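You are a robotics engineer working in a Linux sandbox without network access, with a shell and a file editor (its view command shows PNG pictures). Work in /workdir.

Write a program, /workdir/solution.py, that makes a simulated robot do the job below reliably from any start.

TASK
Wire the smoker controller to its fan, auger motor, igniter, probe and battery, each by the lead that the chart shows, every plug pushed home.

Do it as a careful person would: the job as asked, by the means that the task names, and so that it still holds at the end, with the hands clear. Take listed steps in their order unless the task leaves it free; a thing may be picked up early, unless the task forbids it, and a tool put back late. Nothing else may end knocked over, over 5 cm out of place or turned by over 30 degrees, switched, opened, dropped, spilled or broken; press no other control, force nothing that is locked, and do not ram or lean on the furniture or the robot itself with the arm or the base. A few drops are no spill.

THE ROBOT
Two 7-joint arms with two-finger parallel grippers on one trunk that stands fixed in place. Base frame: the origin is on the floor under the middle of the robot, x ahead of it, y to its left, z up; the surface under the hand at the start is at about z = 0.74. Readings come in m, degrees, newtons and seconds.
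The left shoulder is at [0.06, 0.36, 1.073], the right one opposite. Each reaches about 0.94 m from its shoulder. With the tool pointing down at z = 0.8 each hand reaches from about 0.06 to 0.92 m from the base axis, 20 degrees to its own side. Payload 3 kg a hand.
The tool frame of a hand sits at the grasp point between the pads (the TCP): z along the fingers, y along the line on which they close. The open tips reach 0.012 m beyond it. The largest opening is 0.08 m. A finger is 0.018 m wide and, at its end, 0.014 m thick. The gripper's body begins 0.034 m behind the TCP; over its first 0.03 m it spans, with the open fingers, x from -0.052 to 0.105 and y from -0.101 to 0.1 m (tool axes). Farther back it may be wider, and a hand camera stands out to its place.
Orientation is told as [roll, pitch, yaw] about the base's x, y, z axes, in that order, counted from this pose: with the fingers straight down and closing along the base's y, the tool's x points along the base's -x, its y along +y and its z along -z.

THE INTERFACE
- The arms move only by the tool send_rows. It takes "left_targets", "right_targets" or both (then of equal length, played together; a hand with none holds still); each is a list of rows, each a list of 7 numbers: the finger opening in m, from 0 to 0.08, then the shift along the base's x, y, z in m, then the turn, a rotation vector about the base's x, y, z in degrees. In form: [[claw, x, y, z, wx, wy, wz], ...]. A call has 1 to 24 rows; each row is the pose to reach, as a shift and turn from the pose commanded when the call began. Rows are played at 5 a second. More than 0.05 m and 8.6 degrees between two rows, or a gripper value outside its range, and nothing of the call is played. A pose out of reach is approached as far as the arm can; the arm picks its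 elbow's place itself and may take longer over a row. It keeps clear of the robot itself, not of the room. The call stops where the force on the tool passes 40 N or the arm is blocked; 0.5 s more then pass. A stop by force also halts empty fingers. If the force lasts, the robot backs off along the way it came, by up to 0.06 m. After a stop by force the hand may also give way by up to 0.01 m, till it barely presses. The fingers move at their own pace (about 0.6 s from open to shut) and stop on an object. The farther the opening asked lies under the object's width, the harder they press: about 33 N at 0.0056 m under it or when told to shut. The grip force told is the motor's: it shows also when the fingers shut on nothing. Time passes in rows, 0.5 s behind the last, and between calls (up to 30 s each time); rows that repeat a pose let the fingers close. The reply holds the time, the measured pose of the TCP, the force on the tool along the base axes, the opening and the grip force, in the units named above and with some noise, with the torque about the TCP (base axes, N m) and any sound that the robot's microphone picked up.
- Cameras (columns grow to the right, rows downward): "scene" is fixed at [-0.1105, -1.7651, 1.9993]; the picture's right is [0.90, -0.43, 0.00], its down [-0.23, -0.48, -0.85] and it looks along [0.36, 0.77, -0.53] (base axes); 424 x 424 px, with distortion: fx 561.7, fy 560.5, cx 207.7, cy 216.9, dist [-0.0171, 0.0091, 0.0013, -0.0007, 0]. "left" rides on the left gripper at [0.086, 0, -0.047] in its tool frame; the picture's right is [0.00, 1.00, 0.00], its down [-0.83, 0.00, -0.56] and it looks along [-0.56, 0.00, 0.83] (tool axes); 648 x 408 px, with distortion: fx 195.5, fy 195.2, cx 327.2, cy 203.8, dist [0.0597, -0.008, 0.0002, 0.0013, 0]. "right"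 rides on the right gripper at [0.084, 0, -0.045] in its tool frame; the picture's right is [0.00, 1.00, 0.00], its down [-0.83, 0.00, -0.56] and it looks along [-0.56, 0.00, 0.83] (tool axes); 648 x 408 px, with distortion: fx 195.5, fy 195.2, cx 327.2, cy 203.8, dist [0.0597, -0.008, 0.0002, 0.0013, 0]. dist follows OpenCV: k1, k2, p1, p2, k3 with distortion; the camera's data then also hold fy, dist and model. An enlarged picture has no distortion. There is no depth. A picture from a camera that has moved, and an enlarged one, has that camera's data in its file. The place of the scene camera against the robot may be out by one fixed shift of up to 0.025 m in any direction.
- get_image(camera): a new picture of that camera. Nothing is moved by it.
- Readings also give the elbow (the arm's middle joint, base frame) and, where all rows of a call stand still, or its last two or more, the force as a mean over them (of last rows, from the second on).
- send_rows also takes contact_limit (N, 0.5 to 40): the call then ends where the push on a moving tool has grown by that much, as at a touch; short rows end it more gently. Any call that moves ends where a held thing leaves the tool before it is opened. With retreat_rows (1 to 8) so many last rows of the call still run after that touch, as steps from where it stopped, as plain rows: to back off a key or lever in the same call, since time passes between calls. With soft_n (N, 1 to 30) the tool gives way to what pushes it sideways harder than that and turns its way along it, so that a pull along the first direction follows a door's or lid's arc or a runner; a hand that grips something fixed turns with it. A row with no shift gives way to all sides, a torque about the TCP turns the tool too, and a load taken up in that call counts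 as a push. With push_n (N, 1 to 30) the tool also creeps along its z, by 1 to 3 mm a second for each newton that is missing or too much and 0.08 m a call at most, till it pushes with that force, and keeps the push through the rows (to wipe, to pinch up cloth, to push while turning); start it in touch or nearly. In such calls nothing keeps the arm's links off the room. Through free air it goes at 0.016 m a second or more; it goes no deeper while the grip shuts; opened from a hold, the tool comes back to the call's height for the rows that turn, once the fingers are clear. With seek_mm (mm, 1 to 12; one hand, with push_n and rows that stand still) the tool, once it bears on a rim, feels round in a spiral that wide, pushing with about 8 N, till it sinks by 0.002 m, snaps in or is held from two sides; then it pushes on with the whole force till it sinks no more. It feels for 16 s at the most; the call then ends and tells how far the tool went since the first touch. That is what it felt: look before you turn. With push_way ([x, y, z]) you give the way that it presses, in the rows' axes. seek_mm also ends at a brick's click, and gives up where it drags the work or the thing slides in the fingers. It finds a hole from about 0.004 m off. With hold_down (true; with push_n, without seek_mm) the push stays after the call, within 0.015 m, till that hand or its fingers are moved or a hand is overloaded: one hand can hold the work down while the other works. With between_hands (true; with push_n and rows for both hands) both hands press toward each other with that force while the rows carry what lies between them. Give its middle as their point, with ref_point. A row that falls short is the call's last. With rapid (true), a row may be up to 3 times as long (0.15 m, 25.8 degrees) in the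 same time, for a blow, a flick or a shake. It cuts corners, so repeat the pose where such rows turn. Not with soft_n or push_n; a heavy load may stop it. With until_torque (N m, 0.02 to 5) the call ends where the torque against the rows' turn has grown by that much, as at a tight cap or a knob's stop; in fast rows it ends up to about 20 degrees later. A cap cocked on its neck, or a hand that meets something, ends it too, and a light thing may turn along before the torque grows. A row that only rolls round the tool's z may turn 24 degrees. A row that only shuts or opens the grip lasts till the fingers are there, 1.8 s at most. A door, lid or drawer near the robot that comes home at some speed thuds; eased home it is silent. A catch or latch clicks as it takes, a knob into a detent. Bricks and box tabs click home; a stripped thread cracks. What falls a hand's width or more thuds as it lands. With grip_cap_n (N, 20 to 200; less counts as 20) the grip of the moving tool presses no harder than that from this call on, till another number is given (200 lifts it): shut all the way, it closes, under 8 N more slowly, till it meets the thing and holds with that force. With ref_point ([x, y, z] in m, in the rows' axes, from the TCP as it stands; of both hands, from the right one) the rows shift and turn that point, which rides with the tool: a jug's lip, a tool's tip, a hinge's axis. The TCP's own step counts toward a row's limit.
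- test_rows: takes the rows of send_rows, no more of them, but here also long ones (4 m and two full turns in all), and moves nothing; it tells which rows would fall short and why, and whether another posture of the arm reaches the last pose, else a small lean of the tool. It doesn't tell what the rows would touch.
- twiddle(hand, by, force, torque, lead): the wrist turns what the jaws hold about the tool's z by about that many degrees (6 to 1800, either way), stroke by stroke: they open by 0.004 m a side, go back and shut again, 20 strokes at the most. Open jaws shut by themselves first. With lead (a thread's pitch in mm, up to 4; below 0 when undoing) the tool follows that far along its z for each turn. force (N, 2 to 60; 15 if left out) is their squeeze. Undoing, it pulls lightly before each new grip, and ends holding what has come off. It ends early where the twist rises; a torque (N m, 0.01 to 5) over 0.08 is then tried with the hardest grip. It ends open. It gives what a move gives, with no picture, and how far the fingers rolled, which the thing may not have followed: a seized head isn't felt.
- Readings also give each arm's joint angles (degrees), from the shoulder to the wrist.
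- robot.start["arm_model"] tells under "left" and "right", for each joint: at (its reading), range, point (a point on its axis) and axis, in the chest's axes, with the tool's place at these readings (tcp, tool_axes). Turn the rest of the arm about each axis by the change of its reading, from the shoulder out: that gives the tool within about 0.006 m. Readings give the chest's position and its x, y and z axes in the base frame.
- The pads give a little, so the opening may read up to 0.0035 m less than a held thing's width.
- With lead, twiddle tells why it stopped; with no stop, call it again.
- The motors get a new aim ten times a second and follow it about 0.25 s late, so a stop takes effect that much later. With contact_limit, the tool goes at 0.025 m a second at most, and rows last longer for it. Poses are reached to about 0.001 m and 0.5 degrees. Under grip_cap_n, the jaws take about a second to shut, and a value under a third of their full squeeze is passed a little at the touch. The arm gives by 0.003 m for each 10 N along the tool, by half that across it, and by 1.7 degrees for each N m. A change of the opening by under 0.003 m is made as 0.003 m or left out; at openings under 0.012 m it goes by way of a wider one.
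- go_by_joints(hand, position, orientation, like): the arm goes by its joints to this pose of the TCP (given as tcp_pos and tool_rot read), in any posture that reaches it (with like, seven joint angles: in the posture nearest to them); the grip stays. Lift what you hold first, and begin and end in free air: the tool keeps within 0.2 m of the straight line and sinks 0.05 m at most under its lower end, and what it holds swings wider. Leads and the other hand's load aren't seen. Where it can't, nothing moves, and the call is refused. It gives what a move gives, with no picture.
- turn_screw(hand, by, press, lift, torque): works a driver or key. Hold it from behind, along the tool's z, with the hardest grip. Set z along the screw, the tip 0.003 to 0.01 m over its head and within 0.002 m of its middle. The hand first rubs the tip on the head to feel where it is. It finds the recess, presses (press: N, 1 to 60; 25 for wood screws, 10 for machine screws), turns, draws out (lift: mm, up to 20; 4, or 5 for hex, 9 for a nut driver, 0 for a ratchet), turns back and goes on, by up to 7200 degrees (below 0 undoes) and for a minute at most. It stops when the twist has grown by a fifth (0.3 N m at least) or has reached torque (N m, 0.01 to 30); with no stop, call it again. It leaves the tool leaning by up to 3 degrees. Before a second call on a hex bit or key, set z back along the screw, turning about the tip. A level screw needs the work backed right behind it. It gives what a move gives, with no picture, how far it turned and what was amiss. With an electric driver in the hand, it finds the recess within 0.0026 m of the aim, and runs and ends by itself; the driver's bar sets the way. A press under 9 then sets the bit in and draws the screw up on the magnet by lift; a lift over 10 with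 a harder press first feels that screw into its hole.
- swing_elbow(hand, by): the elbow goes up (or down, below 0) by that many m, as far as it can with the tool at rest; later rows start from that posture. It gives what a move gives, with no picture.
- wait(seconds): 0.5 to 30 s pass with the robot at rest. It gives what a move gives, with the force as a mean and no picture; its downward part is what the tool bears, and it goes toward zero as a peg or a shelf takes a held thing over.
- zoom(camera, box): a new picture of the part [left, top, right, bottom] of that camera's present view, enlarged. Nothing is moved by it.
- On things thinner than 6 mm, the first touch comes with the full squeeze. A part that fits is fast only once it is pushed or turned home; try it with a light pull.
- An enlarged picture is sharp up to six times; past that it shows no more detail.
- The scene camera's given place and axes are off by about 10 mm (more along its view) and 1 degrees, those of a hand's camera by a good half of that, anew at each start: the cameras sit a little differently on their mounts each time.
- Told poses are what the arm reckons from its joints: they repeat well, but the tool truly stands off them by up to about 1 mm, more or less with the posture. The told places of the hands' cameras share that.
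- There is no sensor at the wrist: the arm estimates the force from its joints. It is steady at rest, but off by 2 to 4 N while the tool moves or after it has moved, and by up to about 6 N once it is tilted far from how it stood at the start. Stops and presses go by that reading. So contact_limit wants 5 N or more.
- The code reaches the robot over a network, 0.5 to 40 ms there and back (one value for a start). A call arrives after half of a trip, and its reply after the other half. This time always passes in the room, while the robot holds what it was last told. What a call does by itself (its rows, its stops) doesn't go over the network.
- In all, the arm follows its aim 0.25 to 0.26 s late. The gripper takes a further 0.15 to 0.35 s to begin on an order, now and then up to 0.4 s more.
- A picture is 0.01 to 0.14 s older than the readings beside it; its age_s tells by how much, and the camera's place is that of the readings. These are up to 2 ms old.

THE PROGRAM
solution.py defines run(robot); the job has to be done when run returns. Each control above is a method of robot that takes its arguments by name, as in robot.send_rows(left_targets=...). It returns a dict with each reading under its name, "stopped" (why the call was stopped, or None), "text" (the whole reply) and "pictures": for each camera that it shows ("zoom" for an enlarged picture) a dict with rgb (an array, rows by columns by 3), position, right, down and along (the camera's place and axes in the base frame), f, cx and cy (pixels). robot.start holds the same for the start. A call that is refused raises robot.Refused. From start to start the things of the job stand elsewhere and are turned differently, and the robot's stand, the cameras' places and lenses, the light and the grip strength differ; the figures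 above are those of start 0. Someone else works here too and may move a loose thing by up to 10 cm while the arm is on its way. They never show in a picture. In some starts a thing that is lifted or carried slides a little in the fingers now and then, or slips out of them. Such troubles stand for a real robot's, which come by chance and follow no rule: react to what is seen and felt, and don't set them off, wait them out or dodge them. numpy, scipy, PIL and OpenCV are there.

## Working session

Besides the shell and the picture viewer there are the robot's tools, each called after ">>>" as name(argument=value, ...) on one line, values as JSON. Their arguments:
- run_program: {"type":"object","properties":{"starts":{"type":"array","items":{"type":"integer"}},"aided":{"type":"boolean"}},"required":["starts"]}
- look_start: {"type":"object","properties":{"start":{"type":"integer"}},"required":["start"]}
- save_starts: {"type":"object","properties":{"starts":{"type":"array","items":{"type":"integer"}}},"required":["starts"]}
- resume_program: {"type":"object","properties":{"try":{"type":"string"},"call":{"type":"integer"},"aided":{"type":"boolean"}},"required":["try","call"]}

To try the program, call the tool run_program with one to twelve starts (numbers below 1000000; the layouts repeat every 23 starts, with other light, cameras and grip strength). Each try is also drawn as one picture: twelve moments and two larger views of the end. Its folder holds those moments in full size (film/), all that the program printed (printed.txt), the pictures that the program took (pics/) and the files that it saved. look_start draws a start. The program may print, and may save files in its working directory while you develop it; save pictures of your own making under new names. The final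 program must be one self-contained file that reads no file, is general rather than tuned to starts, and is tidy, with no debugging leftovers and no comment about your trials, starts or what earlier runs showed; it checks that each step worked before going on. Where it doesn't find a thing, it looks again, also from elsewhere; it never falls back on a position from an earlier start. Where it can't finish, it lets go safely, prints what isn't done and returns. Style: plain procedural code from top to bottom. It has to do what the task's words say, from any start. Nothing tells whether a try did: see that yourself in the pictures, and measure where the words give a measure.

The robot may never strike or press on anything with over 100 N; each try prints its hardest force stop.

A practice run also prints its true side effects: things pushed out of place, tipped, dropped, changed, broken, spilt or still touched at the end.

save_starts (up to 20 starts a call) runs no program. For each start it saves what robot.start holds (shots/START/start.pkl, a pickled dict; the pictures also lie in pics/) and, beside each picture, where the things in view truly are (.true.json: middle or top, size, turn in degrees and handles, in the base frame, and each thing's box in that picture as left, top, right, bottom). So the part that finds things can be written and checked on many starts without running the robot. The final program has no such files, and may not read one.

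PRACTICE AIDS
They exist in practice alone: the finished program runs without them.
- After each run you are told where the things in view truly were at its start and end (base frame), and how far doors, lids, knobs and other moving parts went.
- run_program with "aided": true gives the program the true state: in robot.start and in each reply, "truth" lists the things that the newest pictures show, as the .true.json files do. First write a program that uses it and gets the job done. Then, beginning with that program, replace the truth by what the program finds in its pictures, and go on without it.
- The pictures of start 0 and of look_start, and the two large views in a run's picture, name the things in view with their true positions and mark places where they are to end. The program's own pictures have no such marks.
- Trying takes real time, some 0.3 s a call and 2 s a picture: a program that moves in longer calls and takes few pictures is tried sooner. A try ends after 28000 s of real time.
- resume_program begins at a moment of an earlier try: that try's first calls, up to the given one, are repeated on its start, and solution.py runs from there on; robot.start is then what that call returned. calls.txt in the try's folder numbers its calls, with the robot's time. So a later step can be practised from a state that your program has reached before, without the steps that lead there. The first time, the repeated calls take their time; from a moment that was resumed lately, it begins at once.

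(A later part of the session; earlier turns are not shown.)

>>> run_program(starts=[2,3,4,7,9,11,13,14,16,17,19,21])

```text
start 2: the program ran to its end; ended at 15 s after 34 calls; force stops 0; side effects: none; picture: runs/009_start2/film.png
truly, at the start (base frame, m): orange lead middle [0.697, -0.02, 0.744]; orange plug middle [0.615, -0.11, 0.746], turned 151.0 degrees; orange plug middle [0.655, -0.129, 0.747], turned 148.0 degrees; red lead middle [0.65, 0.189, 0.742]; red plug middle [0.591, 0.291, 0.746], turned -164.0 degrees; red plug middle [0.631, 0.309, 0.746], turned 45.0 degrees; purple lead middle [0.642, -0.114, 0.746]; purple plug middle [0.662, -0.229, 0.746], turned -162.0 degrees; purple plug middle [0.704, -0.214, 0.746], turned -165.0 degrees; green lead middle [0.658, 0.366, 0.742]; green plug middle [0.634, 0.485, 0.746], turned 15.0 degrees; green plug middle [0.678, 0.483, 0.746], turned 17.0 degrees; white lead middle [0.724, -0.003, 0.743]; white plug middle [0.697, 0.105, 0.747], turned -23.0 degrees; white plug middle [0.769, 0.12, 0.746], turned 119.0 degrees
truly, at the end (base frame, m): orange lead middle [0.697, -0.02, 0.744]; orange plug middle [0.615, -0.11, 0.746], turned 151.0 degrees; orange plug middle [0.655, -0.129, 0.747], turned 148.0 degrees; red lead middle [0.65, 0.189, 0.742]; red plug middle [0.591, 0.291, 0.746], turned -164.0 degrees; red plug middle [0.631, 0.309, 0.746], turned 45.0 degrees; purple lead middle [0.642, -0.114, 0.746]; purple plug middle [0.662, -0.229, 0.746], turned -162.0 degrees; purple plug middle [0.704, -0.214, 0.746], turned -165.0 degrees; green lead middle [0.658, 0.366, 0.742]; green plug middle [0.634, 0.485, 0.746], turned 15.0 degrees; green plug middle [0.678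, 0.483, 0.746], turned 17.0 degrees; white lead middle [0.724, -0.003, 0.743]; white plug middle [0.697, 0.105, 0.747], turned -23.0 degrees; white plug middle [0.769, 0.12, 0.746], turned 119.0 degrees; wiring chart middle [1.064, 0.0, 0.873], turned -95.0 degrees
first [0.7984 0.0886 0.7873] 0.3743006950952072
mid [0.7906 0.1    0.7854] 0.15573326420024844 left [ 0.084   0.042  -0.0001 -0.042  -0.0839  0.3455  0.2154 -0.1896 -0.2746 -0.3715] in [ 0.0001  0.0001 -0.0001 -0.0001 -0.0001 -0.0003 -0.0002 -0.     -0.0002 -0.0002] z [0.7857 0.7855 0.7855 0.7854 0.7852 0.7873 0.7867 0.7849 0.7848 0.7845]
{'left': array([ 0.0065, -0.0043, -0.0009,  0.0009,  0.0067,  0.008 ]), 'right': array([-0.0091, -0.0004,  0.0068,  0.0055,  0.0021,  0.0014])}
14.6 [array([-0.0001, -0.0002,  0.0003,  0.0443,  0.2   ,  0.    ]), array([-0.0006, -0.0002, -0.    ,  0.0127, -0.0001, -0.1879])] real 25.449984073638916 13:20:49

start 3: the program ran to its end; ended at 15 s after 34 calls; force stops 0; side effects: none; picture: runs/009_start3/film.png
truly, at the start (base frame, m): orange lead middle [0.673, -0.029, 0.743]; orange plug middle [0.627, -0.141, 0.746], turned 170.0 degrees; orange plug middle [0.666, -0.146, 0.746], turned 164.0 degrees; red lead middle [0.596, 0.18, 0.742]; red plug middle [0.584, 0.299, 0.746], turned 148.0 degrees; red plug middle [0.628, 0.296, 0.746], turned 63.0 degrees; purple lead middle [0.734, -0.156, 0.743]; purple plug middle [0.709, -0.235, 0.746], turned 114.0 degrees; purple plug middle [0.745, -0.26, 0.746], turned 138.0 degrees; green lead middle [0.727, 0.254, 0.742]; green plug middle [0.691, 0.368, 0.746], turned 61.0 degrees; green plug middle [0.735, 0.373, 0.746], turned 27.0 degrees; white lead middle [0.707, -0.015, 0.745];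 white plug middle [0.622, 0.066, 0.747], turned -130.0 degrees; white plug middle [0.675, 0.107, 0.747], turned -138.0 degrees
truly, at the end (base frame, m): orange lead middle [0.673, -0.029, 0.743]; orange plug middle [0.627, -0.141, 0.746], turned 170.0 degrees; orange plug middle [0.666, -0.146, 0.746], turned 164.0 degrees; red lead middle [0.596, 0.18, 0.742]; red plug middle [0.584, 0.299, 0.746], turned 148.0 degrees; red plug middle [0.628, 0.296, 0.746], turned 63.0 degrees; purple lead middle [0.734, -0.156, 0.743]; purple plug middle [0.709, -0.235, 0.746], turned 114.0 degrees; purple plug middle [0.745, -0.26, 0.746], turned 138.0 degrees; green lead middle [0.727, 0.254, 0.742]; green plug middle [0.691, 0.368, 0.746], turned 61.0 degrees; green plug middle [0.735, 0.373, 0.746], turned 27.0 degrees; white lead middle [0.707, -0.015, 0.745]; white plug middle [0.622, 0.066, 0.747], turned -130.0 degrees; white plug middle [0.675, 0.107, 0.747], turned -138.0 degrees; wiring chart middle [1.065, 0.173, 0.873], turned -87.0 degrees
first [0.7925 0.0882 0.7873] 0.08092092959939337
mid [0.7903 0.0987 0.7855] -0.11734460308047763 left [ 0.0843  0.042  -0.0001 -0.0421 -0.0841  0.348   0.2169 -0.1896 -0.2742 -0.3707] in [ 0.0003  0.0001 -0.     -0.0002 -0.0002 -0.0004 -0.0002 -0.0002 -0.0002 -0.0002] z [0.7855 0.7855 0.7856 0.7856 0.7854 0.7871 0.7866 0.7852 0.785  0.7848]
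{'left': array([ 0.0075, -0.001 , -0.0009,  0.0026,  0.009 ,  0.0078]), 'right': array([ 0.0043, -0.0007, -0.0003,  0.003 , -0.0044,  0.0119])}
15.1 [array([ 0.0002, -0.0004,  0.0004, -0.1146,  0.0999, -0.1881]), array([ 0.0004, -0.0003,  0.0004, -0.1827,  0.3   ,  0.    ])] real 25.897952795028687 13:20:35

start 4: the program ran to its end; ended at 15 s after 34 calls; force stops 0; side effects: none; picture: runs/009_start4/film.png
truly, at the start (base frame, m): orange lead middle [0.618, -0.073, 0.742]; orange plug middle [0.592, -0.19, 0.746], turned 53.0 degrees; orange plug middle [0.636, -0.191, 0.746], turned 173.0 degrees; red lead middle [0.67, 0.194, 0.742]; red plug middle [0.609, 0.298, 0.746], turned 177.0 degrees; red plug middle [0.651, 0.313, 0.746], turned 79.0 degrees; purple lead middle [0.653, -0.234, 0.742]; purple plug middle [0.621, -0.353, 0.746], turned 34.0 degrees; purple plug middle [0.664, -0.345, 0.746], turned -175.0 degrees; green lead middle [0.72, 0.309, 0.742]; green plug middle [0.652, 0.408, 0.746], turned 76.0 degrees; green plug middle [0.693, 0.425, 0.746], turned 44.0 degrees; white lead middle [0.754, -0.018, 0.742]; white plug middle [0.709, 0.085, 0.746], turned 107.0 degrees; white plug middle [0.749, 0.105, 0.746], turned 91.0 degrees
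truly, at the end (base frame, m): orange lead middle [0.618, -0.073, 0.742]; orange plug middle [0.592, -0.19, 0.746], turned 53.0 degrees; orange plug middle [0.636, -0.191, 0.746], turned 173.0 degrees; red lead middle [0.67, 0.194, 0.742]; red plug middle [0.609, 0.298, 0.746], turned 177.0 degrees; red plug middle [0.651, 0.313, 0.746], turned 79.0 degrees; purple lead middle [0.653, -0.234, 0.742]; purple plug middle [0.621, -0.353, 0.746], turned 34.0 degrees; purple plug middle [0.664, -0.345, 0.746], turned -175.0 degrees; green lead middle [0.72, 0.309, 0.742]; green plug middle [0.652, 0.408, 0.746], turned 76.0 degrees; green plug middle [0.693, 0.425, 0.746], turned 44.0 degrees; white lead middle [0.754, -0.018, 0.742]; white plug middle [0.709, 0.085, 0.746], turned 107.0 degrees; white plug middle [0.749, 0.105, 0.746], turned 91.0 degrees; wiring chart middle [1.075, 0.117, 0.873], turned -84.0 degrees
first [0.7972 0.047  0.7873] -0.5558945021647559
mid [0.7889 0.0506 0.7863] -0.13367672137448805 left [ 0.0839  0.042  -0.0001 -0.0419 -0.0838  0.3443  0.2145 -0.1901 -0.2751 -0.372 ] in [-0.0004 -0.0002  0.      0.0002  0.0003  0.0002  0.0003  0.0001  0.0001  0.0001] z [0.7867 0.7865 0.7862 0.786  0.7858 0.7869 0.7866 0.7858 0.7856 0.7854]
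{'left': array([-0.001 , -0.0039,  0.0031,  0.0102,  0.0006, -0.0028]), 'right': array([ 0.0051, -0.0038,  0.0041, -0.003 , -0.003 ,  0.0005])}
14.7 [array([-0.0002,  0.0002, -0.0003,  0.1337,  0.    ,  0.    ]), array([-0.    ,  0.0002, -0.0003, -0.2007, -0.1   ,  0.0939])] real 25.14137029647827 13:20:47

start 7: the program ran to its end; ended at 16 s after 34 calls; force stops 0; side effects: none; picture: runs/009_start7/film.png
truly, at the start (base frame, m): orange lead middle [0.713, -0.146, 0.743]; orange plug middle [0.632, -0.235, 0.746], turned -3.0 degrees; orange plug middle [0.67, -0.257, 0.747], turned -100.0 degrees; red lead middle [0.607, 0.181, 0.742]; red plug middle [0.561, 0.291, 0.746], turned -180.0 degrees; red plug middle [0.582, 0.295, 0.746], turned 76.0 degrees; purple lead middle [0.724, -0.265, 0.744]; purple plug middle [0.701, -0.382, 0.746], turned 180.0 degrees; purple plug middle [0.744, -0.384, 0.746], turned 179.0 degrees; green lead middle [0.645, 0.29, 0.742]; green plug middle [0.639, 0.409, 0.746], turned 142.0 degrees; green plug middle [0.683, 0.403, 0.746], turned 108.0 degrees; white lead middle [0.651, -0.072, 0.742]; white plug middle [0.666, 0.047, 0.746], turned 37.0 degrees; white plug middle [0.708, 0.033, 0.746], turned 3.0 degrees
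truly, at the end (base frame, m): orange lead middle [0.713, -0.146, 0.743]; orange plug middle [0.632, -0.235, 0.746], turned -3.0 degrees; orange plug middle [0.67, -0.257, 0.747], turned -100.0 degrees; red lead middle [0.607, 0.181, 0.742]; red plug middle [0.561, 0.291, 0.746], turned -180.0 degrees; red plug middle [0.582, 0.295, 0.746], turned 76.0 degrees; purple lead middle [0.724, -0.265, 0.744]; purple plug middle [0.701, -0.382, 0.746], turned 180.0 degrees; purple plug middle [0.744, -0.384, 0.746], turned 179.0 degrees; green lead middle [0.645, 0.29, 0.742]; green plug middle [0.639, 0.409, 0.746], turned 142.0 degrees; green plug middle [0.683, 0.403, 0.746], turned 108.0 degrees; white lead middle [0.651, -0.072, 0.742]; white plug middle [0.666, 0.047, 0.746], turned 37.0 degrees; white plug middle [0.708, 0.033, 0.746], turned 3.0 degrees; wiring chart middle [1.088, 0.167, 0.873], turned -94.0 degrees
first [0.7716 0.0586 0.7873] -0.2638286312308573
mid [0.7886 0.0511 0.7847] -0.16160385756939605 left [ 0.0841  0.0423 -0.     -0.0421 -0.0842  0.3459  0.2152 -0.1908 -0.2757 -0.3728] in [-0.0004 -0.0001 -0.0001  0.0003  0.0004 -0.      0.0005 -0.0002 -0.0001  0.0003] z [0.7851 0.7848 0.7848 0.7844 0.7843 0.7856 0.7849 0.7845 0.7843 0.7838]
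{'left': array([ 0.0007,  0.0076,  0.0026, -0.0007, -0.002 , -0.0014]), 'right': array([-0.0016,  0.0036, -0.0037,  0.0039, -0.0018, -0.0007])}
15.5 [array([ 0.0005,  0.    , -0.0002, -0.1693, -0.2001, -0.1877]), array([ 0.0002, -0.0002, -0.0001,  0.1277,  0.2   ,  0.0941])] real 23.258995532989502 13:20:59

start 9: the program ran to its end; ended at 15 s after 34 calls; force stops 0; side effects: none; picture: runs/009_start9/film.png
truly, at the start (base frame, m): orange lead middle [0.714, -0.053, 0.743]; orange plug middle [0.626, -0.133, 0.747], turned -100.0 degrees; orange plug middle [0.66, -0.16, 0.746], turned 133.0 degrees; red lead middle [0.657, 0.225, 0.743]; red plug middle [0.6, 0.328, 0.747], turned -13.0 degrees; red plug middle [0.642, 0.342, 0.746], turned 39.0 degrees; purple lead middle [0.62, -0.141, 0.742]; purple plug middle [0.586, -0.256, 0.746], turned 56.0 degrees; purple plug middle [0.63, -0.261, 0.746], turned 161.0 degrees; green lead middle [0.6, 0.362, 0.742]; green plug middle [0.608, 0.482, 0.746], turned 38.0 degrees; green plug middle [0.65, 0.471, 0.746], turned 51.0 degrees; white lead middle [0.753, 0.034, 0.747]; white plug middle [0.697, 0.133, 0.747], turned 123.0 degrees; white plug middle [0.735, 0.155, 0.746], turned 30.0 degrees
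truly, at the end (base frame, m): orange lead middle [0.714, -0.053, 0.743]; orange plug middle [0.626, -0.133, 0.747], turned -100.0 degrees; orange plug middle [0.66, -0.16, 0.746], turned 133.0 degrees; red lead middle [0.657, 0.225, 0.743]; red plug middle [0.6, 0.328, 0.747], turned -13.0 degrees; red plug middle [0.642, 0.342, 0.746], turned 39.0 degrees; purple lead middle [0.62, -0.141, 0.742]; purple plug middle [0.586, -0.256, 0.746], turned 56.0 degrees; purple plug middle [0.63, -0.261, 0.746], turned 161.0 degrees; green lead middle [0.6, 0.362, 0.742]; green plug middle [0.608, 0.482, 0.746], turned 38.0 degrees; green plug middle [0.65, 0.471, 0.746], turned 51.0 degrees; white lead middle [0.753, 0.034, 0.747]; white plug middle [0.697, 0.133, 0.747], turned 123.0 degrees; white plug middle [0.735, 0.155, 0.746], turned 30.0 degrees
first [0.7933 0.0991 0.7873] -0.7656585542147878
mid [0.7896 0.1004 0.7858] -0.05833931727322166 left [ 0.0834  0.0417  0.0001 -0.0417 -0.0835  0.3441  0.2139 -0.189  -0.2738 -0.3706] in [-0.0001 -0.0001 -0.      0.0001  0.0002  0.0006  0.0005  0.0003  0.0004  0.0004] z [0.7862 0.786  0.7858 0.7856 0.7854 0.7874 0.7867 0.7854 0.7852 0.7849]
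{'left': array([-0.0007, -0.0014, -0.0086, -0.0024,  0.0114, -0.0019]), 'right': array([ 0.0028,  0.0002,  0.    ,  0.0077, -0.0033,  0.0055])}
14.9 [array([-0.0007, -0.    ,  0.0005, -0.0733, -0.0001, -0.1879]), array([ 0.0001, -0.    , -0.0001, -0.0417, -0.1   ,  0.    ])] real 27.185785055160522 13:20:50

start 11: the program ran to its end; ended at 15 s after 34 calls; force stops 0; side effects: none; picture: runs/009_start11/film.png
truly, at the start (base frame, m): orange lead middle [0.622, -0.075, 0.742]; orange plug middle [0.586, -0.189, 0.746], turned 69.0 degrees; orange plug middle [0.63, -0.194, 0.746], turned 166.0 degrees; red lead middle [0.691, 0.173, 0.742]; red plug middle [0.63, 0.276, 0.746], turned -169.0 degrees; red plug middle [0.673, 0.292, 0.746], turned 34.0 degrees; purple lead middle [0.709, -0.297, 0.742]; purple plug middle [0.71, -0.416, 0.746], turned 87.0 degrees; purple plug middle [0.753, -0.408, 0.746], turned -176.0 degrees; green lead middle [0.624, 0.252, 0.744]; green plug middle [0.607, 0.379, 0.746], turned 3.0 degrees; green plug middle [0.657, 0.357, 0.746], turned 2.0 degrees; white lead middle [0.749, -0.1, 0.742]; white plug middle [0.703, 0.006, 0.746], turned 40.0 degrees; white plug middle [0.744, 0.022, 0.746], turned 34.0 degrees
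truly, at the end (base frame, m): orange lead middle [0.622, -0.075, 0.742]; orange plug middle [0.586, -0.189, 0.746], turned 69.0 degrees; orange plug middle [0.63, -0.194, 0.746], turned 166.0 degrees; red lead middle [0.691, 0.173, 0.742]; red plug middle [0.63, 0.276, 0.746], turned -169.0 degrees; red plug middle [0.673, 0.292, 0.746], turned 34.0 degrees; purple lead middle [0.709, -0.297, 0.742]; purple plug middle [0.71, -0.416, 0.746], turned 87.0 degrees; purple plug middle [0.753, -0.408, 0.746], turned -176.0 degrees; green lead middle [0.624, 0.252, 0.744]; green plug middle [0.607, 0.379, 0.746], turned 3.0 degrees; green plug middle [0.657, 0.357, 0.746], turned 2.0 degrees; white lead middle [0.749, -0.1, 0.742]; white plug middle [0.703, 0.006, 0.746], turned 40.0 degrees; white plug middle [0.744, 0.022, 0.746], turned 34.0 degrees; wiring chart middle [1.064, 0.136, 0.873], turned -82.0 degrees
first [0.7938 0.0044 0.7873] 1.0270852562020694
mid [ 0.7896 -0.0001  0.7861] 0.08700666353547715 left [ 0.0841  0.0419  0.0001 -0.0421 -0.0841  0.3454  0.2155 -0.1898 -0.2744 -0.3711] in [ 0.0001 -0.     -0.      0.     -0.0001 -0.0002  0.0001 -0.0002 -0.0001  0.0001] z [0.7861 0.7861 0.7861 0.7859 0.7861 0.7865 0.7862 0.786  0.7858 0.7855]
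{'left': array([-0.0015, -0.0009, -0.0081, -0.0062, -0.0037,  0.0111]), 'right': array([-0.0014,  0.0011, -0.0036, -0.0019, -0.0047,  0.0173])}
14.7 [array([-0.0001, -0.    ,  0.0004,  0.0786, -0.1   ,  0.0939]), array([-0.0003,  0.0002,  0.0004,  0.013 , -0.1   ,  0.    ])] real 21.97732424736023 13:21:00

start 13: the program ran to its end; ended at 16 s after 34 calls; force stops 0; side effects: none; picture: runs/009_start13/film.png
truly, at the start (base frame, m): orange lead middle [0.616, -0.054, 0.742]; orange plug middle [0.554, -0.131, 0.746], turned 64.0 degrees; orange plug middle [0.597, -0.14, 0.746], turned 163.0 degrees; red lead middle [0.617, 0.136, 0.742]; red plug middle [0.628, 0.256, 0.746], turned 137.0 degrees; red plug middle [0.67, 0.244, 0.746], turned 52.0 degrees; purple lead middle [0.641, -0.181, 0.743]; purple plug middle [0.651, -0.303, 0.746], turned -174.0 degrees; purple plug middle [0.692, -0.287, 0.746], turned -164.0 degrees; green lead middle [0.743, 0.258, 0.742]; green plug middle [0.701, 0.37, 0.746], turned 64.0 degrees; green plug middle [0.744, 0.378, 0.746], turned 30.0 degrees; white lead middle [0.66, -0.095, 0.744]; white plug middle [0.628, 0.021, 0.747], turned -71.0 degrees; white plug middle [0.668, 0.003, 0.747], turned 173.0 degrees
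truly, at the end (base frame, m): orange lead middle [0.616, -0.054, 0.742]; orange plug middle [0.554, -0.131, 0.746], turned 64.0 degrees; orange plug middle [0.597, -0.14, 0.746], turned 163.0 degrees; red lead middle [0.617, 0.136, 0.742]; red plug middle [0.628, 0.256, 0.746], turned 137.0 degrees; red plug middle [0.67, 0.244, 0.746], turned 52.0 degrees; purple lead middle [0.641, -0.181, 0.743]; purple plug middle [0.651, -0.303, 0.746], turned -174.0 degrees; purple plug middle [0.692, -0.287, 0.746], turned -164.0 degrees; green lead middle [0.743, 0.258, 0.742]; green plug middle [0.701, 0.37, 0.746], turned 64.0 degrees; green plug middle [0.744, 0.378, 0.746], turned 30.0 degrees; white lead middle [0.66, -0.095, 0.744]; white plug middle [0.628, 0.021, 0.747], turned -71.0 degrees; white plug middle [0.668, 0.003, 0.747], turned 173.0 degrees; wiring chart middle [1.072, -0.029, 0.873], turned -96.0 degrees
first [0.7994 0.0441 0.7873] 0.41409218325340985
mid [0.7888 0.0503 0.7855] -0.0952911494249886 left [ 0.0843  0.0423  0.0001 -0.0423 -0.0844  0.3461  0.2155 -0.1904 -0.2758 -0.3734] in [-0.      0.0001  0.0001 -0.0001 -0.0001  0.0009  0.0011  0.0006  0.0008  0.0009] z [0.7859 0.7856 0.7853 0.7853 0.7852 0.7875 0.7863 0.7847 0.7843 0.784 ]
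{'left': array([ 0.0002, -0.0053, -0.003 ,  0.002 ,  0.0054,  0.0123]), 'right': array([ 0.0042, -0.0018, -0.0114,  0.0007,  0.0022, -0.0042])}
15.4 [array([-0.    ,  0.0002, -0.0003, -0.0047, -0.1   ,  0.    ]), array([-0.0004,  0.0002, -0.0001,  0.3269, -0.0001,  0.1879])] real 25.801493883132935 13:20:49

start 14: the program ran to its end; ended at 15 s after 34 calls; force stops 0; side effects: none; picture: runs/009_start14/film.png
truly, at the start (base frame, m): orange lead middle [0.686, -0.153, 0.742]; orange plug middle [0.596, -0.232, 0.746], turned 13.0 degrees; orange plug middle [0.631, -0.259, 0.746], turned 137.0 degrees; red lead middle [0.665, 0.132, 0.743]; red plug middle [0.598, 0.234, 0.746], turned 158.0 degrees; red plug middle [0.63, 0.24, 0.747], turned -8.0 degrees; purple lead middle [0.664, -0.266, 0.744]; purple plug middle [0.609, -0.375, 0.746], turned -5.0 degrees; purple plug middle [0.652, -0.381, 0.746], turned 161.0 degrees; green lead middle [0.704, 0.249, 0.744]; green plug middle [0.711, 0.367, 0.746], turned -13.0 degrees; green plug middle [0.754, 0.358, 0.746], turned -16.0 degrees; white lead middle [0.743, -0.12, 0.747]; white plug middle [0.68, -0.028, 0.746], turned 44.0 degrees; white plug middle [0.715, -0.002, 0.746], turned 38.0 degrees
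truly, at the end (base frame, m): orange lead middle [0.686, -0.153, 0.742]; orange plug middle [0.596, -0.232, 0.746], turned 13.0 degrees; orange plug middle [0.631, -0.259, 0.746], turned 137.0 degrees; red lead middle [0.665, 0.132, 0.743]; red plug middle [0.598, 0.234, 0.746], turned 158.0 degrees; red plug middle [0.63, 0.24, 0.747], turned -8.0 degrees; purple lead middle [0.664, -0.266, 0.744]; purple plug middle [0.609, -0.375, 0.746], turned -5.0 degrees; purple plug middle [0.652, -0.381, 0.746], turned 161.0 degrees; green lead middle [0.704, 0.249, 0.744]; green plug middle [0.711, 0.367, 0.746], turned -13.0 degrees; green plug middle [0.754, 0.358, 0.746], turned -16.0 degrees; white lead middle [0.743, -0.12, 0.747]; white plug middle [0.68, -0.028, 0.746], turned 44.0 degrees; white plug middle [0.715, -0.002, 0.746], turned 38.0 degrees; wiring chart middle [1.035, 0.001, 0.873], turned -90.0 degrees
first [ 0.796  -0.0626  0.7873] 0.20461186855816868
mid [ 0.7897 -0.0514  0.786 ] 0.06208982131417535 left [ 0.0842  0.042  -0.0001 -0.0421 -0.084   0.3471  0.2163 -0.1888 -0.2735 -0.3702] in [ 0.0004  0.0002  0.     -0.0002 -0.0004  0.0003  0.0004  0.0005  0.0004  0.0003] z [0.7858 0.7859 0.786  0.7862 0.7863 0.7859 0.7858 0.7856 0.7855 0.7854]
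{'left': array([ 0.0056, -0.0047, -0.0033, -0.0009,  0.0055,  0.0031]), 'right': array([-0.0034,  0.0034, -0.0151, -0.0164,  0.0047, -0.0022])}
15.3 [array([-0.0005, -0.0006,  0.0002,  0.106 ,  0.0999, -0.1881]), array([ 0.0001, -0.    ,  0.0001, -0.1621, -0.1   ,  0.    ])] real 27.617920398712158 13:20:37

start 16: the program ran to its end; ended at 16 s after 34 calls; force stops 0; side effects: none; picture: runs/009_start16/film.png
truly, at the start (base frame, m): orange lead middle [0.683, -0.079, 0.744]; orange plug middle [0.602, -0.161, 0.746], turned 150.0 degrees; orange plug middle [0.638, -0.195, 0.747], turned 162.0 degrees; red lead middle [0.668, 0.212, 0.742]; red plug middle [0.627, 0.325, 0.746], turned 168.0 degrees; red plug middle [0.671, 0.332, 0.746], turned 24.0 degrees; purple lead middle [0.693, -0.266, 0.744]; purple plug middle [0.677, -0.382, 0.746], turned 179.0 degrees; purple plug middle [0.719, -0.384, 0.746], turned -176.0 degrees; green lead middle [0.695, 0.343, 0.742]; green plug middle [0.686, 0.465, 0.746], turned 11.0 degrees; green plug middle [0.724, 0.443, 0.746], turned -20.0 degrees; white lead middle [0.664, -0.106, 0.747]; white plug middle [0.634, 0.01, 0.746], turned 14.0 degrees; white plug middle [0.694, 0.003, 0.746], turned -21.0 degrees
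truly, at the end (base frame, m): orange lead middle [0.683, -0.079, 0.744]; orange plug middle [0.602, -0.161, 0.746], turned 150.0 degrees; orange plug middle [0.638, -0.195, 0.747], turned 162.0 degrees; red lead middle [0.668, 0.212, 0.742]; red plug middle [0.627, 0.325, 0.746], turned 168.0 degrees; red plug middle [0.671, 0.332, 0.746], turned 24.0 degrees; purple lead middle [0.693, -0.266, 0.744]; purple plug middle [0.677, -0.382, 0.746], turned 179.0 degrees; purple plug middle [0.719, -0.384, 0.746], turned -176.0 degrees; green lead middle [0.695, 0.343, 0.742]; green plug middle [0.686, 0.465, 0.746], turned 11.0 degrees; green plug middle [0.724, 0.443, 0.746], turned -20.0 degrees; white lead middle [0.664, -0.106, 0.747]; white plug middle [0.634, 0.01, 0.746], turned 14.0 degrees; white plug middle [0.694, 0.003, 0.746], turned -21.0 degrees
first [0.7924 0.0411 0.7873] -0.11080090774237866
mid [0.7894 0.0505 0.7867] -0.12561732699559736 left [ 0.0836  0.0419 -0.0001 -0.0419 -0.0836  0.3451  0.2146 -0.1887 -0.2738 -0.3713] in [ 0.     -0.      0.0001 -0.0001 -0.      0.0009  0.0009  0.0008  0.0008  0.0007] z [0.787  0.7869 0.7867 0.7867 0.7865 0.7875 0.7869 0.7858 0.7854 0.785 ]
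{'left': array([ 0.006 , -0.0039,  0.0033, -0.0023,  0.0001,  0.0023]), 'right': array([ 0.0025, -0.0017, -0.0027, -0.0007, -0.0056, -0.0022])}
15.7 [array([-0.0006, -0.0001,  0.0001,  0.1598, -0.    , -0.094 ]), array([-0.0002,  0.0003, -0.0001, -0.1087, -0.1   ,  0.0939])] real 23.09168577194214 13:21:01

start 17: the program ran to its end; ended at 15 s after 34 calls; force stops 0; side effects: none; picture: runs/009_start17/film.png
truly, at the start (base frame, m): orange lead middle [0.637, -0.005, 0.743]; orange plug middle [0.585, -0.118, 0.746], turned 160.0 degrees; orange plug middle [0.688, -0.126, 0.747], turned -75.0 degrees; red lead middle [0.623, 0.371, 0.742]; red plug middle [0.612, 0.49, 0.746], turned 162.0 degrees; red plug middle [0.656, 0.486, 0.746], turned 22.0 degrees; purple lead middle [0.703, -0.092, 0.744]; purple plug middle [0.7, -0.215, 0.746], turned 47.0 degrees; purple plug middle [0.734, -0.189, 0.746], turned -147.0 degrees; green lead middle [0.751, 0.423, 0.742]; green plug middle [0.706, 0.528, 0.746], turned 47.0 degrees; green plug middle [0.747, 0.545, 0.746], turned 36.0 degrees; white lead middle [0.673, 0.005, 0.743]; white plug middle [0.649, 0.118, 0.747], turned -135.0 degrees; white plug middle [0.696, 0.126, 0.746], turned 7.0 degrees
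truly, at the end (base frame, m): orange lead middle [0.637, -0.005, 0.743]; orange plug middle [0.585, -0.118, 0.746], turned 160.0 degrees; orange plug middle [0.688, -0.126, 0.747], turned -75.0 degrees; red lead middle [0.623, 0.371, 0.742]; red plug middle [0.612, 0.49, 0.746], turned 162.0 degrees; red plug middle [0.656, 0.486, 0.746], turned 22.0 degrees; purple lead middle [0.703, -0.092, 0.744]; purple plug middle [0.7, -0.215, 0.746], turned 47.0 degrees; purple plug middle [0.734, -0.189, 0.746], turned -147.0 degrees; green lead middle [0.751, 0.423, 0.742]; green plug middle [0.706, 0.528, 0.746], turned 47.0 degrees; green plug middle [0.747, 0.545, 0.746], turned 36.0 degrees; white lead middle [0.673, 0.005, 0.743]; white plug middle [0.649, 0.118, 0.747], turned -135.0 degrees; white plug middle [0.696, 0.126, 0.746], turned 7.0 degrees; wiring chart middle [1.065, 0.199, 0.873], turned -84.0 degrees
first [0.7886 0.1534 0.7873] 0.035356991017246736
mid [0.7908 0.1477 0.7845] -0.015395439415344662 left [ 0.0847  0.042  -0.0004 -0.0421 -0.0842  0.3488  0.2181 -0.1901 -0.2748 -0.3713] in [ 0.0005  0.     -0.0005  0.0001 -0.0001 -0.0011 -0.0009 -0.0005 -0.0007 -0.001 ] z [0.7843 0.7844 0.7847 0.7844 0.7846 0.7856 0.7854 0.7849 0.785  0.7851]
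{'left': array([ 0.0009,  0.001 , -0.0042,  0.0009, -0.0091, -0.0002]), 'right': array([-0.0025, -0.0037,  0.0011, -0.0082,  0.0188,  0.0025])}
15.3 [array([ 0.0002, -0.0001,  0.0006, -0.1504, -0.    , -0.094 ]), array([ 0.0001, -0.    , -0.0002, -0.0169,  0.1999, -0.1882])] real 26.468289852142334 13:20:36

start 19: the program ran to its end; ended at 16 s after 34 calls; force stops 0; side effects: none; picture: runs/009_start19/film.png
truly, at the start (base frame, m): orange lead middle [0.675, 0.045, 0.742]; orange plug middle [0.611, -0.057, 0.746], turned 73.0 degrees; orange plug middle [0.652, -0.072, 0.747], turned 129.0 degrees; red lead middle [0.633, 0.289, 0.742]; red plug middle [0.579, 0.396, 0.746], turned 174.0 degrees; red plug middle [0.621, 0.408, 0.746], turned 32.0 degrees; purple lead middle [0.662, -0.173, 0.742]; purple plug middle [0.682, -0.291, 0.746], turned 57.0 degrees; purple plug middle [0.724, -0.277, 0.746], turned -177.0 degrees; green lead middle [0.647, 0.433, 0.742]; green plug middle [0.627, 0.555, 0.746], turned 3.0 degrees; green plug middle [0.669, 0.541, 0.746], turned -9.0 degrees; white lead middle [0.742, 0.099, 0.747]; white plug middle [0.68, 0.196, 0.747], turned 102.0 degrees; white plug middle [0.719, 0.217, 0.746], turned 30.0 degrees
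truly, at the end (base frame, m): orange lead middle [0.675, 0.045, 0.742]; orange plug middle [0.611, -0.057, 0.746], turned 73.0 degrees; orange plug middle [0.652, -0.072, 0.747], turned 129.0 degrees; red lead middle [0.633, 0.289, 0.742]; red plug middle [0.579, 0.396, 0.746], turned 174.0 degrees; red plug middle [0.621, 0.408, 0.746], turned 32.0 degrees; purple lead middle [0.662, -0.173, 0.742]; purple plug middle [0.682, -0.291, 0.746], turned 57.0 degrees; purple plug middle [0.724, -0.277, 0.746], turned -177.0 degrees; green lead middle [0.647, 0.433, 0.742]; green plug middle [0.627, 0.555, 0.746], turned 3.0 degrees; green plug middle [0.669, 0.541, 0.746], turned -9.0 degrees; white lead middle [0.742, 0.099, 0.747]; white plug middle [0.68, 0.196, 0.747], turned 102.0 degrees; white plug middle [0.719, 0.217, 0.746], turned 30.0 degrees
first [0.7951 0.1511 0.7873] -0.2032258789619293
mid [0.7884 0.1482 0.786 ] -0.3706712562955065 left [ 0.084   0.0419 -0.0001 -0.042  -0.0838  0.3462  0.2156 -0.1888 -0.273  -0.3692] in [ 0.0003  0.0001 -0.0001 -0.0001 -0.0002  0.0009  0.0005  0.0002  0.0006  0.001 ] z [0.786  0.786  0.786  0.7859 0.7859 0.7872 0.7867 0.786  0.7858 0.7856]
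{'left': array([ 0.0003,  0.0018, -0.0123,  0.0042, -0.0044,  0.0049]), 'right': array([ 0.0008,  0.0016, -0.0045, -0.0011, -0.0044,  0.0095])}
16.0 [array([ 0.0003, -0.0003,  0.0003, -0.1293,  0.1   ,  0.    ]), array([-0.0003, -0.0003, -0.0005, -0.1293, -0.2   ,  0.    ])] real 27.426857948303223 13:20:37

start 21: the program ran to its end; ended at 16 s after 34 calls; force stops 0; side effects: none; picture: runs/009_start21/film.png
truly, at the start (base frame, m): orange lead middle [0.698, -0.197, 0.744]; orange plug middle [0.637, -0.3, 0.746], turned 157.0 degrees; orange plug middle [0.681, -0.316, 0.746], turned 162.0 degrees; red lead middle [0.558, 0.153, 0.742]; red plug middle [0.584, 0.27, 0.746], turned 129.0 degrees; red plug middle [0.624, 0.253, 0.746], turned -7.0 degrees; purple lead middle [0.7, -0.278, 0.744]; purple plug middle [0.67, -0.389, 0.746], turned -3.0 degrees; purple plug middle [0.713, -0.397, 0.746], turned -9.0 degrees; green lead middle [0.744, 0.234, 0.742]; green plug middle [0.684, 0.328, 0.746], turned 140.0 degrees; green plug middle [0.72, 0.354, 0.746], turned 98.0 degrees; white lead middle [0.737, -0.08, 0.742]; white plug middle [0.689, 0.03, 0.746], turned 111.0 degrees; white plug middle [0.732, 0.039, 0.746], turned 145.0 degrees
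truly, at the end (base frame, m): orange lead middle [0.698, -0.197, 0.744]; orange plug middle [0.637, -0.3, 0.746], turned 157.0 degrees; orange plug middle [0.681, -0.316, 0.746], turned 162.0 degrees; red lead middle [0.558, 0.153, 0.742]; red plug middle [0.584, 0.27, 0.746], turned 129.0 degrees; red plug middle [0.624, 0.253, 0.746], turned -7.0 degrees; purple lead middle [0.7, -0.278, 0.744]; purple plug middle [0.67, -0.389, 0.746], turned -3.0 degrees; purple plug middle [0.713, -0.397, 0.746], turned -9.0 degrees; green lead middle [0.744, 0.234, 0.742]; green plug middle [0.684, 0.328, 0.746], turned 140.0 degrees; green plug middle [0.72, 0.354, 0.746], turned 98.0 degrees; white lead middle [0.737, -0.08, 0.742]; white plug middle [0.689, 0.03, 0.746], turned 111.0 degrees; white plug middle [0.732, 0.039, 0.746], turned 145.0 degrees
first [0.7849 0.0048 0.7873] 0.5848937391874423
mid [ 0.7893 -0.0005  0.7861] -0.1848237215335875 left [ 0.084   0.042  -0.0001 -0.042  -0.0839  0.3456  0.2153 -0.1893 -0.2739 -0.3704] in [ 0.0001  0.0001  0.     -0.0001 -0.0002  0.0001  0.0002  0.      0.0001  0.0002] z [0.7861 0.786  0.7861 0.7861 0.7862 0.7866 0.7864 0.7863 0.7864 0.7864]
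{'left': array([ 0.0036,  0.0046, -0.003 , -0.0017, -0.0099,  0.0068]), 'right': array([-0.0016, -0.0004,  0.0152, -0.0024, -0.0048, -0.003 ])}
15.5 [array([ 0.0001, -0.0004,  0.    ,  0.0848, -0.2   ,  0.    ]), array([-0.0004, -0.0003, -0.0004, -0.1152,  0.1   ,  0.    ])] real 22.994624853134155 13:21:02
```

```bash
cd /workdir; for f in runs/009*/printed.txt; do echo $f $(tail -n1 $f | sed 's/.*real//'); done
```

```text
runs/009_start11/printed.txt 21.97732424736023 13:21:00
runs/009_start13/printed.txt 25.801493883132935 13:20:49
runs/009_start14/printed.txt 27.617920398712158 13:20:37
runs/009_start16/printed.txt 23.09168577194214 13:21:01
runs/009_start17/printed.txt 26.468289852142334 13:20:36
runs/009_start19/printed.txt 27.426857948303223 13:20:37
runs/009_start2/printed.txt 25.449984073638916 13:20:49
runs/009_start21/printed.txt 22.994624853134155 13:21:02
runs/009_start3/printed.txt 25.897952795028687 13:20:35
runs/009_start4/printed.txt 25.14137029647827 13:20:47
runs/009_start7/printed.txt 23.258995532989502 13:20:59
runs/009_start9/printed.txt 27.185785055160522 13:20:50
```

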